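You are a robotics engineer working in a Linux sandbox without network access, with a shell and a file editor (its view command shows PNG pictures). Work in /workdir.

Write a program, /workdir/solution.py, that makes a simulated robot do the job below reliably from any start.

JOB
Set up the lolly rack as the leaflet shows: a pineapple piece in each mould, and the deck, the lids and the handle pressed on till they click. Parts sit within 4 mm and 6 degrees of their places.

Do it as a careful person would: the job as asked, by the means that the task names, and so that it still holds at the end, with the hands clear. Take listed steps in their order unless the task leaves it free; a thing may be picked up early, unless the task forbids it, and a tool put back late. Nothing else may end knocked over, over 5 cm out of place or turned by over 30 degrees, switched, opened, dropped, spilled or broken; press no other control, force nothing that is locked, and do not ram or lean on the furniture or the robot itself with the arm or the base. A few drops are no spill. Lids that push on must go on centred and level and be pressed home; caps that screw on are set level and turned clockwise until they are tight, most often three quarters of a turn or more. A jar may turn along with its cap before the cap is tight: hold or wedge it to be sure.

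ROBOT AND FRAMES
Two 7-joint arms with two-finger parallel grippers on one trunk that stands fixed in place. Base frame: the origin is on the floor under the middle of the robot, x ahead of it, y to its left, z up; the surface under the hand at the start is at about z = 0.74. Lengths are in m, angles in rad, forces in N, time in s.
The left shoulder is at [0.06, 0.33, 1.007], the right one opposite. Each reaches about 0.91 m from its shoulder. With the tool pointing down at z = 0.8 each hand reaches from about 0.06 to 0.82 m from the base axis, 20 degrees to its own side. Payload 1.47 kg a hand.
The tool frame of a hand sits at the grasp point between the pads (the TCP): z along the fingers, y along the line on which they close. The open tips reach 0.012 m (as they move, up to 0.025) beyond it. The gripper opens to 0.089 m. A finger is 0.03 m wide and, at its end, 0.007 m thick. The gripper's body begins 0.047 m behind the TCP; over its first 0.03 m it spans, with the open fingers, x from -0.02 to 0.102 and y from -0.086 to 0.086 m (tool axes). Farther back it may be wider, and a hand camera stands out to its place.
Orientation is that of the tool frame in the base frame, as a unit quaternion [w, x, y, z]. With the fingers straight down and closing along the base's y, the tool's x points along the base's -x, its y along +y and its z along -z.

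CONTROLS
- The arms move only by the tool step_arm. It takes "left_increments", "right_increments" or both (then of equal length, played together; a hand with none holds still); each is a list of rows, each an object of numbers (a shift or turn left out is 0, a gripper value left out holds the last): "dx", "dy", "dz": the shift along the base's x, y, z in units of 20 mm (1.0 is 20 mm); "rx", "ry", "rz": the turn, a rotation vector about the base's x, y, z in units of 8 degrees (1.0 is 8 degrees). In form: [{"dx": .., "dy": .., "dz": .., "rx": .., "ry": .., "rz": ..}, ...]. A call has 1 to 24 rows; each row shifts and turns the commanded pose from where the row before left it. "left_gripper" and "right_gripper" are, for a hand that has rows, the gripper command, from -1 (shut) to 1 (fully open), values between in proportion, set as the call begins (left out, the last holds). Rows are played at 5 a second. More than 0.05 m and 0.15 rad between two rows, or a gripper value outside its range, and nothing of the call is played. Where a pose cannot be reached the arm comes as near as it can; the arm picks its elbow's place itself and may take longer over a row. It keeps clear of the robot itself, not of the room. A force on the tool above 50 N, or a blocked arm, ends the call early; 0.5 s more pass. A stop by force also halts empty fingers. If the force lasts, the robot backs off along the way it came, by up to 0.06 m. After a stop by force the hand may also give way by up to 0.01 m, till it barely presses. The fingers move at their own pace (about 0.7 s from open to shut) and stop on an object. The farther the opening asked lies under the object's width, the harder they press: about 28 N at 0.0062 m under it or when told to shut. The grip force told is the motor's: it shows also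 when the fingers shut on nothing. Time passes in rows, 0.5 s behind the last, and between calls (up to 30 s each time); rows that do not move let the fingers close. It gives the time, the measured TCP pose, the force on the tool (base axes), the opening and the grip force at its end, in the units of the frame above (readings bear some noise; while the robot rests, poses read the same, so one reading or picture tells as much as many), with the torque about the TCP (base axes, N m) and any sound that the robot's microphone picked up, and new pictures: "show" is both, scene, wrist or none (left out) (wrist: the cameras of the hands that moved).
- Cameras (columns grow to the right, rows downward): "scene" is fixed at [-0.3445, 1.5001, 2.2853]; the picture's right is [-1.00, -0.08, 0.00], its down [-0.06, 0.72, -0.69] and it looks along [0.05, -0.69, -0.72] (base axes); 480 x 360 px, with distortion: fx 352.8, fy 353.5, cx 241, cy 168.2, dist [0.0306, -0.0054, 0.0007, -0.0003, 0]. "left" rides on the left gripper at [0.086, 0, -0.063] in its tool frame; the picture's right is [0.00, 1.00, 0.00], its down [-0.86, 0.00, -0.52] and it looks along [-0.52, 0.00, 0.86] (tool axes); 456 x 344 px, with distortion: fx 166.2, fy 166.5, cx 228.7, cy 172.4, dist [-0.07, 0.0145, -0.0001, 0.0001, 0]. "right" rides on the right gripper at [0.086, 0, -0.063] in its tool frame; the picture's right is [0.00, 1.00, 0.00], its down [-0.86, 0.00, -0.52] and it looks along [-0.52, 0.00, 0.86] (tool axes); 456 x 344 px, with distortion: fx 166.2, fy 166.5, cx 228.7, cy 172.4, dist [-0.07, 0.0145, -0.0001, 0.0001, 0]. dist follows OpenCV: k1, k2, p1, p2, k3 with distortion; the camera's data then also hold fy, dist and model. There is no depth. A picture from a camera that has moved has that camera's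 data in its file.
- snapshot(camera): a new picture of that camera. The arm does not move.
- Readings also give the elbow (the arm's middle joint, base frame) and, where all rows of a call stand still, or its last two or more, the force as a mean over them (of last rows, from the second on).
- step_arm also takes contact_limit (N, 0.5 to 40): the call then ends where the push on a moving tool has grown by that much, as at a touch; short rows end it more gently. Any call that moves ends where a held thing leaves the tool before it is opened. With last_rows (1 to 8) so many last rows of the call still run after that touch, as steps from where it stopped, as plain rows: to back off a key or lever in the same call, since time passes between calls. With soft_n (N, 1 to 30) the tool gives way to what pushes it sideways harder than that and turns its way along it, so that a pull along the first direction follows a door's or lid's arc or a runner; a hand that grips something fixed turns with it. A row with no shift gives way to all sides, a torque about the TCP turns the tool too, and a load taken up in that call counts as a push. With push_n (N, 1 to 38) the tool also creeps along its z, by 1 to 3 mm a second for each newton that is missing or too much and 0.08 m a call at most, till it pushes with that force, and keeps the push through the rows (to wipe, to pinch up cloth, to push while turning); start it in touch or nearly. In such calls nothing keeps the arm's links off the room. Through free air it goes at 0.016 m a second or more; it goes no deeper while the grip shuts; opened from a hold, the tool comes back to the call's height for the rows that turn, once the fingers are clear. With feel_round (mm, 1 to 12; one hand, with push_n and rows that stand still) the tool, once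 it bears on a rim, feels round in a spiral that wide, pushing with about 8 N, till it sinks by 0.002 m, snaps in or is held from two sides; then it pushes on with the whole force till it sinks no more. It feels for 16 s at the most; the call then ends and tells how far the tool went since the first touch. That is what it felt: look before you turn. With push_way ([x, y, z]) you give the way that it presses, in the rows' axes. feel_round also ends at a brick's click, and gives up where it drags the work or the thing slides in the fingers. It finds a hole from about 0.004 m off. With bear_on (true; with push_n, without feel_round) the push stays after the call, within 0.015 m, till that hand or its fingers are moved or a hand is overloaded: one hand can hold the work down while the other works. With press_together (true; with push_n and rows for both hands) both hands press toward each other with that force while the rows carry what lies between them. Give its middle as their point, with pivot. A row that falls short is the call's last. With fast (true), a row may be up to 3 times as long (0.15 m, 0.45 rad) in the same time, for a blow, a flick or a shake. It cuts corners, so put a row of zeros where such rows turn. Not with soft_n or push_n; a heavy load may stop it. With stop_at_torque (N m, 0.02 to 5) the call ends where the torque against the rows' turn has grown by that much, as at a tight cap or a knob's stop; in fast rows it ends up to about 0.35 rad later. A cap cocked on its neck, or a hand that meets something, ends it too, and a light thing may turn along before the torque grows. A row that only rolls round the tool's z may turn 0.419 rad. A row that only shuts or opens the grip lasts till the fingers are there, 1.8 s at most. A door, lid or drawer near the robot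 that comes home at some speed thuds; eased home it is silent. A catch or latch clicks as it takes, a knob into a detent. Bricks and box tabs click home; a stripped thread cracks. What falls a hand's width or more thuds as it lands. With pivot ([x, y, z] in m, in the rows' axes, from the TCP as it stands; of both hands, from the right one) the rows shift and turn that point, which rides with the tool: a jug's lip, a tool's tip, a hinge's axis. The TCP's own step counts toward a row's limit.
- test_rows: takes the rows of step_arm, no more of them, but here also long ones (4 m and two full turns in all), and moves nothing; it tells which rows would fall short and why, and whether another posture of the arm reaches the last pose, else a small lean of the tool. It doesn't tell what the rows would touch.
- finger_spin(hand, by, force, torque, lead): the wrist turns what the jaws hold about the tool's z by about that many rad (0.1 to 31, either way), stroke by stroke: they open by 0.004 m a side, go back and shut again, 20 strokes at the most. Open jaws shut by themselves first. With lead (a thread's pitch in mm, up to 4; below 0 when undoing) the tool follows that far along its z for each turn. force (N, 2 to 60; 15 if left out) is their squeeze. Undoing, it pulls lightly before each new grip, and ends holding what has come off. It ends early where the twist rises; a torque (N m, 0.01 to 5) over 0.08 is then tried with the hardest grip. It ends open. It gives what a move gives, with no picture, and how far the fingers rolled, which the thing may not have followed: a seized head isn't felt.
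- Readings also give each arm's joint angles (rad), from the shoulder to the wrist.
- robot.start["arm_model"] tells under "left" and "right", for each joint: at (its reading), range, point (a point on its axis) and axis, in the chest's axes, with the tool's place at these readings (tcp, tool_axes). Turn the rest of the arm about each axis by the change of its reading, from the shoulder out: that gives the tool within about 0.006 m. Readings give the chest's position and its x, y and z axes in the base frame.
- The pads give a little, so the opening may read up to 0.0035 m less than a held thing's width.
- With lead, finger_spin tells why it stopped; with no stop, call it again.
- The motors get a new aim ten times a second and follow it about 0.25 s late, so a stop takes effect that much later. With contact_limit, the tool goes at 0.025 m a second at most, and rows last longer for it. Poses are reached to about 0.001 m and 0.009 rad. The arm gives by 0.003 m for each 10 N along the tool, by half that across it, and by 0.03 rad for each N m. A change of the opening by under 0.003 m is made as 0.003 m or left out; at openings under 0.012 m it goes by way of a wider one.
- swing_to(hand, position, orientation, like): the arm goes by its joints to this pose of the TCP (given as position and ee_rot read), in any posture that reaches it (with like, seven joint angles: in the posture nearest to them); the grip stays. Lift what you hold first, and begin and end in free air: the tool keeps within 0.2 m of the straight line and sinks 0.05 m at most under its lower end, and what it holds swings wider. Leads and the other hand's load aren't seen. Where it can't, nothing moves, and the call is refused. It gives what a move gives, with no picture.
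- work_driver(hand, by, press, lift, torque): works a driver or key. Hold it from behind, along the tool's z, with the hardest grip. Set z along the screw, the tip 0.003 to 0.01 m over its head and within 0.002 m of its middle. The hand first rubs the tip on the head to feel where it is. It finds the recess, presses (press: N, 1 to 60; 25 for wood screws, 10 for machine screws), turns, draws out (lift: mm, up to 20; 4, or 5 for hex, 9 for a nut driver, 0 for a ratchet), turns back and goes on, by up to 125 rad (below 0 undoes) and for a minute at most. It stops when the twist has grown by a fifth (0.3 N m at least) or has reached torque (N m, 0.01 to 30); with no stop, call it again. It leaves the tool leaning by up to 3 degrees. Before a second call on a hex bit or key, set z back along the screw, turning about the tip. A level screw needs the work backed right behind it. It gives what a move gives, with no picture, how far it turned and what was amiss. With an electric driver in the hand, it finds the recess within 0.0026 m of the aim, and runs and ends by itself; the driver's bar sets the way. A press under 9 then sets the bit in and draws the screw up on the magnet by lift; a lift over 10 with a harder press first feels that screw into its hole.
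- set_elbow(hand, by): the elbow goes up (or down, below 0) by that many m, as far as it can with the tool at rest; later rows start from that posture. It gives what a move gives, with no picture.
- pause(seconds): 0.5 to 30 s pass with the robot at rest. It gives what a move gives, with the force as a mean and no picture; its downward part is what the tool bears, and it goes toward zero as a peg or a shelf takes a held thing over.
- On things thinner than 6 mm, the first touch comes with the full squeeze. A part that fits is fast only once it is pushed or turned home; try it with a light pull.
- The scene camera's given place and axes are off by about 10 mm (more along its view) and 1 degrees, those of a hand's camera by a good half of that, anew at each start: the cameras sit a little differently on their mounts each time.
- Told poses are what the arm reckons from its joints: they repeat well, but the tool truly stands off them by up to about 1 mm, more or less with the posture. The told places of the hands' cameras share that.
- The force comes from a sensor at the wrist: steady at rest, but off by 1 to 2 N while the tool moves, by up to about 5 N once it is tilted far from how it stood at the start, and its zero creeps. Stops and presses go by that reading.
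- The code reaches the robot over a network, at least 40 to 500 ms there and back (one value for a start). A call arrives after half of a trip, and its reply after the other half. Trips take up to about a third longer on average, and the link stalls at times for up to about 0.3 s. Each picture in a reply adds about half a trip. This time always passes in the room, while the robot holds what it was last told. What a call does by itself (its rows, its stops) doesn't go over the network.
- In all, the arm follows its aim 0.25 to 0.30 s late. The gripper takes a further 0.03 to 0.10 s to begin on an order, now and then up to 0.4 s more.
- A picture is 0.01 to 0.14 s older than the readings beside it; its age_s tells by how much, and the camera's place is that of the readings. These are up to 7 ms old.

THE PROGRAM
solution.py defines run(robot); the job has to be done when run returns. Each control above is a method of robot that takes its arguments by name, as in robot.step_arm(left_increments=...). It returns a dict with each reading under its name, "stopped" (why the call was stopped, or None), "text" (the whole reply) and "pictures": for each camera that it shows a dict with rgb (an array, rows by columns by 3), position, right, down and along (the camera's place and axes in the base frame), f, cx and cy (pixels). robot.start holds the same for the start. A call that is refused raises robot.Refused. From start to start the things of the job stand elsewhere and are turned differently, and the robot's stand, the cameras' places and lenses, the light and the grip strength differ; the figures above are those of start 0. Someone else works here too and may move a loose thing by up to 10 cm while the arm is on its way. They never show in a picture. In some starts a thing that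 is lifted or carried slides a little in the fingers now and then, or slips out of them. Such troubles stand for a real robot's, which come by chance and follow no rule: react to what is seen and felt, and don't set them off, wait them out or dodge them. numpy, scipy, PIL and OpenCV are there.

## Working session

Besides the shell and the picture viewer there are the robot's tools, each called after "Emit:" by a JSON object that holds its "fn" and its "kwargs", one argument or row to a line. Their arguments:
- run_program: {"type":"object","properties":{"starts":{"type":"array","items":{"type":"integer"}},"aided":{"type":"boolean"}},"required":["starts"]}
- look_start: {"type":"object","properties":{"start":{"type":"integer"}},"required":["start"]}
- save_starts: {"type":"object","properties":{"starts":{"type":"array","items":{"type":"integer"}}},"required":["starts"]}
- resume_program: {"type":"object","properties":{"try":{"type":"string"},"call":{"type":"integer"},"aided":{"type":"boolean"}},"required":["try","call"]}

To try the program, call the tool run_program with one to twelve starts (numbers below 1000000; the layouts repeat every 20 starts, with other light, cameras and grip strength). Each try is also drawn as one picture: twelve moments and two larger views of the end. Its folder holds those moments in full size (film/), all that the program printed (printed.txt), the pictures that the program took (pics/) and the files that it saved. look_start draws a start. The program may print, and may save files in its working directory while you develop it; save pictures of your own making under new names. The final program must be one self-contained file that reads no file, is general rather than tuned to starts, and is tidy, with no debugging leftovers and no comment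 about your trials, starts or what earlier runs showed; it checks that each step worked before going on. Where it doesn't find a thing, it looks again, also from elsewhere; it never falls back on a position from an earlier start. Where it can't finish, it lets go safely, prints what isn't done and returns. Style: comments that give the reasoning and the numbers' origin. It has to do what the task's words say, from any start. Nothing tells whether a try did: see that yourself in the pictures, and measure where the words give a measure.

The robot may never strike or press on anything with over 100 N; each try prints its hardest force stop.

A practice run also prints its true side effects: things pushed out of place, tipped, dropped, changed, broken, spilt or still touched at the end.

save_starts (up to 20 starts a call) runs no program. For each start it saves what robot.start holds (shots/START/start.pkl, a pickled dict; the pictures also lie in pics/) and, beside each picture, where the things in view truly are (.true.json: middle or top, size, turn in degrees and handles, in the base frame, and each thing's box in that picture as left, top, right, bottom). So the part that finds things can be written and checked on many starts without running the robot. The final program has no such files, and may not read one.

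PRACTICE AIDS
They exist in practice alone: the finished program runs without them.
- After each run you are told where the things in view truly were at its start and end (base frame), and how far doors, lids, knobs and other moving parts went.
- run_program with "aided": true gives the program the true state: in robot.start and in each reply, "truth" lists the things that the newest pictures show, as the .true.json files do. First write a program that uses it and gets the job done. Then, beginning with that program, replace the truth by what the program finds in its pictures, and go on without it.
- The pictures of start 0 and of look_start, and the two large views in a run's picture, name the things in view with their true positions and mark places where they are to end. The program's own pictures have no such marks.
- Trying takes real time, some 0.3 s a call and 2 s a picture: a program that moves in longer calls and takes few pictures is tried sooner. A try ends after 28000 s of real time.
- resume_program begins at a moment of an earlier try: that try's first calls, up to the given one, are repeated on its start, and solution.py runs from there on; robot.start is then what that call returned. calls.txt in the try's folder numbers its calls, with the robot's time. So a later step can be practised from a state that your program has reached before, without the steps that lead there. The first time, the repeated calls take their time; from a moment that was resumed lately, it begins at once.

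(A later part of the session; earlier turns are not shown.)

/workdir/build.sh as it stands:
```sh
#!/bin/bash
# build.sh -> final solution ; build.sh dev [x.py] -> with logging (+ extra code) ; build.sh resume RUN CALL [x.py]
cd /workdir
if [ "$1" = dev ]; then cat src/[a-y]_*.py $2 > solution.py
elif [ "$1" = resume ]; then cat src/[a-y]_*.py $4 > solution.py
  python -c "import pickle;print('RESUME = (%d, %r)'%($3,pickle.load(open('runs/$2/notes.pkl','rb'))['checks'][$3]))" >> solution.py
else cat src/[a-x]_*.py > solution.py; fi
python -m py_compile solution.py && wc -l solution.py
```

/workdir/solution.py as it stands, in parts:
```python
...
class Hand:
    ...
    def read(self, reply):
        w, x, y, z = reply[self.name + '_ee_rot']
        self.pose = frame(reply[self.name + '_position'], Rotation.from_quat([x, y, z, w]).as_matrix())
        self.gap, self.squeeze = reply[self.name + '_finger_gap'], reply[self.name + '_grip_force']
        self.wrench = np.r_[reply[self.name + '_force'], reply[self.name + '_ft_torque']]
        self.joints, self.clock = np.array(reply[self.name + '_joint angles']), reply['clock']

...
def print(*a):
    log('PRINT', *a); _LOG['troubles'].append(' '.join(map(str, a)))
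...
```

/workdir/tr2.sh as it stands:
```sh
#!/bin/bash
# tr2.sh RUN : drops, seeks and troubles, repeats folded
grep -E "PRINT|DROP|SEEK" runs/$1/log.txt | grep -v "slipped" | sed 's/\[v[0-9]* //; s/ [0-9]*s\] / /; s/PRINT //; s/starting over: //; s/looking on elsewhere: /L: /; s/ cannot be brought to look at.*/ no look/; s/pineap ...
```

```bash
cd /workdir && ./tr2.sh 027_start2; grep -E "take|put |sits|probe|snap|PRINT|let_go|set_aside" runs/027_start2/log.txt | sed 's/ [0-9]*s\] */] /' | cut -c1-165 | head -52
```

```text
c665 the lid met nothing x12 | c975 Given up: the lid could not be put in. | c985 Not in place: 1 x lid, 1 x handle.
[v-1 c530] put right (568.3 136.1 830.9 y-92.3 t0.0) tilt 20
[v0 c536] ['put'] right [569.3, 131.8, 870.9] F [-0.2, 0.3, 8.9] [0.28, -0.06, -0.03] gap 0.0088 28.1  snap
[v0 c536] probe (569.6 138.2 833.2 y-92.2 t1.0) lag [-0.5, -0.1, -0.1, 0.3, 0.3, 0.0] 
[v0 c536] let_go (569.6 138.2 833.2 y-92.2 t1.0)
[v1 c539] fit#1 sits lid (569.0 135.3 830.6 y-92.1 t0.3) [1.0, 1.0, -0.3, -0.0, 0.3, 0.1] 1.00 61
[v1 c539] take right (535.9 -273.0 799.8 y-169.0 t4.0) final g0 w10 cost 0.4 tilt 29 out [ 0.  0. 65.]
[v2 c546] ['take', 'pinch'] right [527.5, -278.2, 836.9] F [0.0, 0.0, 0.1] [-0.05, 0.0, -0.02] gap 0.0092 27.7  
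[v2 c547] put right (637.4 65.6 830.8 y-92.3 t0.0) tilt 30
[v3 c554] ['put'] right [639.1, 56.8, 868.0] F [-7.2, -8.2, 24.4] [-0.06, 0.32, -0.01] gap 0.0092 27.9  snap
[v3 c555] let_go (640.1 65.6 849.4 y-92.6 t0.6)
[v4 c558] fit#4 sits lid (637.0 66.0 830.2 y-92.0 t0.3) [-0.3, -1.4, -0.7, 0.1, 0.3, 0.1] 1.00 46
[v4 c558] take right (400.5 -154.1 757.9 y2.5 t111.6) firm g1 w58 cost 0.0 tilt 11 out [ 0.  0. 65.]
[v5 c567] ['take', 'pinch'] right [400.9, -154.7, 768.0] F [1.2, 0.0, 2.8] [-0.02, -0.04, 0.02] gap 0.0559 27.1  
[v7 c580] let_go (569.2 -151.6 933.0 y178.6 t49.8)
[v9 c584] put left (571.4 204.3 831.1 y87.9 t0.1) tilt 0
[v10 c593] ['put'] left [572.6, 203.9, 866.8] F [-3.3, 0.7, 15.1] [-0.09, 0.3, -0.05] gap 0.0092 27.9  snap
[v10 c593] probe (574.0 203.6 834.8 y87.6 t0.7) lag [0.6, 0.0, -0.1, -0.1, -0.3, -0.0] 
[v10 c593] let_go (574.0 203.6 834.8 y87.6 t0.7)
[v11 c596] fit#15 sits lid (572.5 204.2 830.5 y88.9 t0.8) [-0.0, -1.0, -0.5, 0.0, 0.8, 1.0] 0.96 45
[v11 c596] take right (478.7 -192.1 762.8 y118.3 t93.7) weak g2 w12 cost 1.0 tilt 3 out [ 0.  0. 65.]
[v12 c605] ['take', 'pinch'] right [450.4, -205.4, 783.1] F [-0.3, 0.2, 0.1] [-0.03, -0.05, 0.0] gap 0.0121 28.1  
[v12 c606] set_aside right lid
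[v12 c609] let_go (569.9 -373.5 757.0 y118.4 t93.6)
[v19 c633] take right (579.7 -367.9 758.4 y-61.5 t111.7) firm g1 w58 cost 0.0 tilt 11 out [ 0.  0. 65.]
[v20 c640] ['take', 'pinch'] right [579.4, -366.9, 768.7] F [-0.8, 0.3, 2.7] [-0.1, -0.03, -0.01] gap 0.0553 26.7  
[v22 c651] let_go (569.7 -150.3 933.3 y0.1 t50.2)
[v24 c655] put left (640.9 133.7 830.9 y87.9 t0.1) tilt 0
[v25 c664] probe (642.2 132.8 831.6 y87.9 t0.4) lag [-1.2, 0.4, -0.8, -0.2, -0.0, 0.5] 
[v25 c665] PRINT starting over: the lid met nothing
[v25 c665] put left (641.3 133.3 830.9 y87.5 t0.0) tilt 0
[v27 c677] probe (641.5 132.7 832.2 y87.3 t0.2) lag [0.4, 0.4, -0.8, 0.0, 0.1, -0.2] 
[v27 c678] PRINT starting over: the lid met nothing
[v27 c678] put left (640.1 133.2 830.9 y87.6 t0.1) tilt 1
[v29 c693] probe (641.6 133.3 832.3 y87.5 t0.1) lag [-0.3, 0.0, -0.3, -0.2, 0.2, -0.2] 
[v29 c694] PRINT starting over: the lid met nothing
[v29 c694] set_aside left lid
[v29 c700] let_go (486.6 430.2 771.7 y30.1 t59.9)
[v36 c725] take left (487.2 445.6 764.6 y-152.5 t68.9) final g0 w10 cost 1.7 tilt 67 out [ 0.  0. 65.]
[v37 c732] ['take', 'pinch'] left [465.1, 478.1, 780.4] F [-0.2, -0.3, -0.4] [-0.03, -0.02, 0.07] gap 0.0092 27.5  
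[v37 c733] put left (640.2 133.3 831.0 y87.7 t0.1) tilt 20
[v38 c741] probe (641.3 133.1 830.3 y87.6 t0.6) lag [-0.5, -1.0, -0.4, -0.1, -0.1, -0.0] 
[v38 c742] PRINT starting over: the lid met nothing
[v38 c742] put left (640.2 133.3 831.0 y87.7 t0.1) tilt 20
[v40 c754] probe (641.8 133.4 832.2 y87.5 t0.5) lag [0.2, -0.4, -0.9, 0.4, -0.2, -0.3] 
[v40 c755] PRINT starting over: the lid met nothing
[v40 c755] put left (640.0 133.3 830.9 y87.8 t0.1) tilt 20
[v42 c770] probe (641.0 133.5 832.8 y87.5 t0.5) lag [-0.1, 0.3, 0.3, -0.1, 0.1, -0.3] 
[v42 c771] PRINT starting over: the lid met nothing
[v42 c771] set_aside left lid
[v42 c779] let_go (485.9 431.4 775.0 y60.1 t60.0)
[v49 c805] take left (486.7 432.8 760.9 y57.2 t72.6) firm g1 w58 cost 0.0 tilt 17 out [ 0.  0. 65.]
[v50 c813] ['take', 'pinch'] left [488.8, 432.0, 773.0] F [0.3, 0.2, 0.4] [-0.03, 0.05, 0.02] gap 0.0553 27.0  
```

```bash
cd /workdir; ./build.sh && python - <<'EOF'
import ast,re,collections
s=open('solution.py').read(); t=ast.parse(s)
words=collections.Counter(re.findall(r'[A-Za-z_][A-Za-z_0-9]*',s))
for n in ast.walk(t):
    if isinstance(n,(ast.FunctionDef,ast.ClassDef)) and words[n.name]<2: print('unused',n.name)
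    if isinstance(n,ast.FunctionDef):
        st={x.id for x in ast.walk(n) if isinstance(x,ast.Name) and isinstance(x.ctx,ast.Store)}|{a.arg for a in n.args.args}
        ld={x.id for x in ast.walk(n) if isinstance(x,ast.Name) and isinstance(x.ctx,ast.Load)}
        u=st-ld-{'_','self'}
        if u: print('unused local',n.name,u)
for n in t.body:
    if isinstance(n,ast.Assign):
        for x in ast.walk(n.targets[0]):
            if isinstance(x,ast.Name) and words[x.id]<2: print('unused global',x.id)
at={x.attr for x in ast.walk(t) if isinstance(x,ast.Attribute) and isinstance(x.ctx,ast.Store)}-{x.attr for x in ast.walk(t) if isinstance(x,ast.Attribute) and isinstance(x.ctx,ast.Load)}
print('unused attr',at)
L=s.split('\n'); print(collections.Counter(min(len(l)//10*10,150) for l in L if len(l)>=110))
print([n.name for n in ast.walk(t) if isinstance(n,(ast.FunctionDef,ast.ClassDef)) and not ast.get_docstring(n) and n.end_lineno-n.lineno>9])
EOF
grep -n '.\{121,\}' src/[a-x]_*.py | sed 's/^src\///' | cut -c1-190
```

```text
2087 solution.py
unused run
unused global MOULD_HEIGHT
unused global HOLDER_TOP
unused attr set()
Counter({110: 74, 120: 32, 130: 23, 140: 3})
['make_deck', 'make_base', 'Hand', 'Scene', 'Finder', 'Job', '__init__', 'judge', 'calibrate', 'take', 'hand_over']
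b_parts.py:73:    mould.wall = np.vstack([raised(rounded(53 + 0.1 * z, 31 + 0.1 * z, 7, along=(4, 2), arc=2), z) for z in np.linspace(0, -84, 13)])
b_parts.py:74:    mould.boxes = [box((-27 - 0.05 * z, 27 + 0.05 * z), (-16 - 0.05 * z, 16 + 0.05 * z), (z - 28.3, z)) for z in (0, -28.3, -56.6)]
c_vision.py:78:            some = np.flatnonzero(along > np.sqrt(start @ start - size ** 2) if start @ start > size ** 2 else along < 9)
c_vision.py:82:            depth[some] = np.minimum(depth[some], np.where((enter < leave) & (enter > 0), enter * (k >= len(confusing)), 9))
c_vision.py:102:                share = ramp((np.minimum(r, g) - b) / (r + 25), 0.2, 0.34) * ramp(hue, 0.58, 0.66) * ramp(r - 0.8 * g, 0, 10)
c_vision.py:353:    for place, axes, _ in zip(*breed(misfit, chance.choice(seeds, 6000), random_axes(chance, 6000), size / 16, 0.25, broods)):
c_vision.py:372:        aside = 0.018 * np.linalg.norm(ring - eye, axis=-1, keepdims=True) * unit(np.cross(along, ring - eye))     # 3 px
c_vision.py:389:    seeds = lattice(*(np.arange(-radius, radius, 0.003) + point[k] for k in (0, 1)), TABLE + np.arange(0.018, 0.18, 0.003))
c_vision.py:420:            places, axes, cost = breed(lambda *pose: fault(*pose) - mould_match(views, *pose), places[keep], axes[keep], 0.003, 0.25,
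d_arm.py:146:        stopped = self.call(self.robot.step_arm, **{self.name + '_increments': rows_through([self.aim] + poses)}, **options)
d_arm.py:170:            if stopped or (np.array(apart(self.pose, poses[-1])) < np.array([1.5 * MM, 0.7 * DEG]) / (1 + 2 * exact)).all():
d_arm.py:229:            reply = self.robot.test_rows(**{self.name + '_increments': rows_through([self.aim] + [poses[k] for k in picks])})
d_arm.py:257:        for height, back in [(0, 0), (high + 0.012, 0), (max(low + 0.05, 0.93), 0), (0.98, 0.05), (high + 0.06, 0), (1.04, 0.1), (1.12, 0.17)]:
d_arm.py:292:            self.call(self.robot.swing_to, hand=self.name, position=pose[:3, 3].tolist(), orientation=[w, x, y, z], like=easy.tolist())
f_grasp.py:26:                                                      (0,) if kind == FINAL else (0, -7, 7), skews, (closing, -closing)):
f_grasp.py:33:            costs.append(cost + 0.15 * rank ** 2 + (abs(off) + abs(skew)) / 20 + (angle / (58 if kind == FINAL else 100)) ** 2)
f_grasp.py:54:add_grips(LID, FIRM, [(0, -12, -1.5), (14, -12, -1.5), (-14, -12, -1.5)], Z, Y, (0, -15, 15), 9, 5.5, 5, cost=1.2, skews=(0, -16, 16))
f_grasp.py:71:        room[some] = np.minimum(room[some], clearance(backed(poses[some], by), gripper_boxes(opening), obstacles + [TABLE_BOX], 0.008))
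f_grasp.py:83:            room[free] = np.minimum(room[free], clearance(frame(shift) @ poses[free], gripper_boxes(grips.width), obstacles, 0.008))
f_grasp.py:86:            ends = np.vstack([poses[free], backed(poses[free], HOVER), frame(out + CLEAR * out[:2].any()) @ poses[free]])
f_grasp.py:124:    chance, points = np.random.default_rng(len(obstacles)), apply(thing.pose, MOULD.wall if thing.part is MOULD else thing.part.points)
f_grasp.py:135:            own = np.min([clearance(backed(poses[some], by), gripper_boxes(opening), thing.boxes) for by in (0, 0.012, 0.028)], 0)
f_grasp.py:139:        return 3 * faults - room + 0.05 * np.maximum(strain - 0.8, 0) + 0.05 * levers, faults, levers, poses, widths, openings
f_grasp.py:145:    return [Grips(thing.part, WEAK, width, opening, [inv(thing.pose) @ pose], [inv(thing.pose) @ pose], [1.5 + 30 * lever])
f_grasp.py:189:MEETING_TURNS = [(turn(Z * yaw * DEG) @ turn(X * swing * DEG) @ turn(-Y * lean * DEG), (abs(yaw) + abs(swing) + lean) / 150)
f_grasp.py:201:            coming = clearance(backed(taken[some], by), gripper_boxes(grips.opening), placed(given, gripper_boxes(giving.grips.width)))
f_grasp.py:202:            going = clearance(taken[some], gripper_boxes(grips.width), placed(backed(given, by), gripper_boxes(giving.grips.opening)))
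f_grasp.py:204:    first_costs = np.array([grasp.cost for grasp in takings]) + np.where(room > 0.004, 3 * (1 - room / 0.015) ** 2, np.inf)
g_find.py:33:        leaflet = self.add(LEAFLET, needed(search(views, LEAFLET, TABLE, cell=0.006, yaws=np.arange(-130, -49, 4), least=0.15), LEAFLET))
g_find.py:43:        rough = needed(search(close, HOLDER, TABLE, around(self.holder.pose, 0.08), yaws=np.arange(-180, 180, 3), least=0.2), HOLDER)
g_find.py:51:        self.usual = {DECK: deck.pose[:3, 3], MOULD: deck.pose[:3, 3] + 0.19 * X, PIECE: self.base.pose[:3, 3] - 0.17 * X,
g_find.py:65:        self.brinks = [box((-1000, -200), (-2000, 2000), (0, 2000), frame(deck)), box((-2000, 2000), (-1000, -330), (0, 2000), frame(holder))]
g_find.py:73:            fits = fit_together(self.screened(views, *aside), [(thing.part, thing.pose, unsure) for thing in counts], reaches, hand)
g_find.py:95:                for rough in search(views, part, TABLE + z, around(frame(point), 0.2), cell, least=least, most=16, spacing=0.02)]
g_find.py:120:            return locate_moulds([view.hide(self.screens(), lookalikes) for view in views], point, radius, self.screens(), most)
g_find.py:135:                        doubtful.append((match - 0.2 * sum(apart(pose, tried.thing.pose)[0] < 0.02 for tried in self.failed), pose))
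g_find.py:156:            point = np.r_[np.clip(point[:2], (self.usual[DECK][0] - 0.15, -0.6), (0.9, 0.8)), TABLE + (0.06 if part is MOULD else 0.02)]
g_find.py:177:        seen = fit(self.screened([hand.view()]), part, thing.pose, SLIGHT if part is LID else spread(3, 3, 0.5, 0.3, 0.3, 4), (4, 3, 2))
g_find.py:203:            for rough in search(self.screened(views, *rack), anchor.part, anchor.pose[2, 3], around(anchor.pose, 0.14), least=0.15):
h_job.py:64:                costs = leavings(hand, part, grips, np.array([grasp.held for grasp in some]), self.goals(part), obstacles)
h_job.py:69:                    plans += [(grasp.cost + way.cost + PASSING, grasp) for way in self.meetings(part, grasp, obstacles)[:1]]
h_job.py:74:        obstacles, hand = self.obstacles(thing), min(self.hands, key=lambda hand: np.linalg.norm(hand.arm.shoulder - thing.pose[:3, 3]))
h_job.py:75:        plans = [(grasp.cost + LAYING, grasp) for grasp in self.takings(hand, thing, obstacles, makeshift_grips(hand, thing, obstacles))]
h_job.py:131:            hand.play(between(hand.aim, lifted(hand.aim, -depth), 0.003) + [lifted(hand.aim, -depth)] * 2, contact_limit=4)
h_job.py:150:        poses[:, 2, 3] += TABLE - np.minimum(lowest(poses, load) + 0.008, lowest(poses, gripper_boxes(grasp.grips.opening)) - 0.008)
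h_job.py:152:        costs = efforts(hand, poses, grasp.grips, self.obstacles(), [0.04 * Z])[0] + np.where(room > 0.02, 3 * (1 - room / 0.08) ** 2, np.inf)
h_job.py:153:        costs += 4 * np.linalg.norm(places - hand.patch, axis=1) + 20 * poses[:, 2, 3] + [0.3 * apart(T, hand.pose)[1] for T in poses]
h_job.py:194:            views = self.inspect(hand.other, hand.load_pose[:3, 3] - 0.02 * Z, 1 + bool(grasp.doubts), near=0.24, steep=35,
h_job.py:241:                hand.play(between(hand.aim, lifted(hand.aim, at[2, 3] + part.rise - hand.aim[2, 3]), 0.005), contact_limit=20)
h_job.py:266:            seen = fit(self.screened(views, lid, *self.all(MOULD)), LID, lid.pose, spread(8, 8, 3, 8, 8, 4), (12, 8, 5, 3, 2))
h_job.py:272:        grasps = cheapest(grasp for hand in self.hands for grasp in self.takings(hand, leaning, self.obstacles(lid), LID.grips[:1]))
h_job.py:295:        costs = efforts(hand, base.pose @ grips.poses, grips, self.obstacles(base, self.anchor()), [0 * Z])[0] + grips.costs
```

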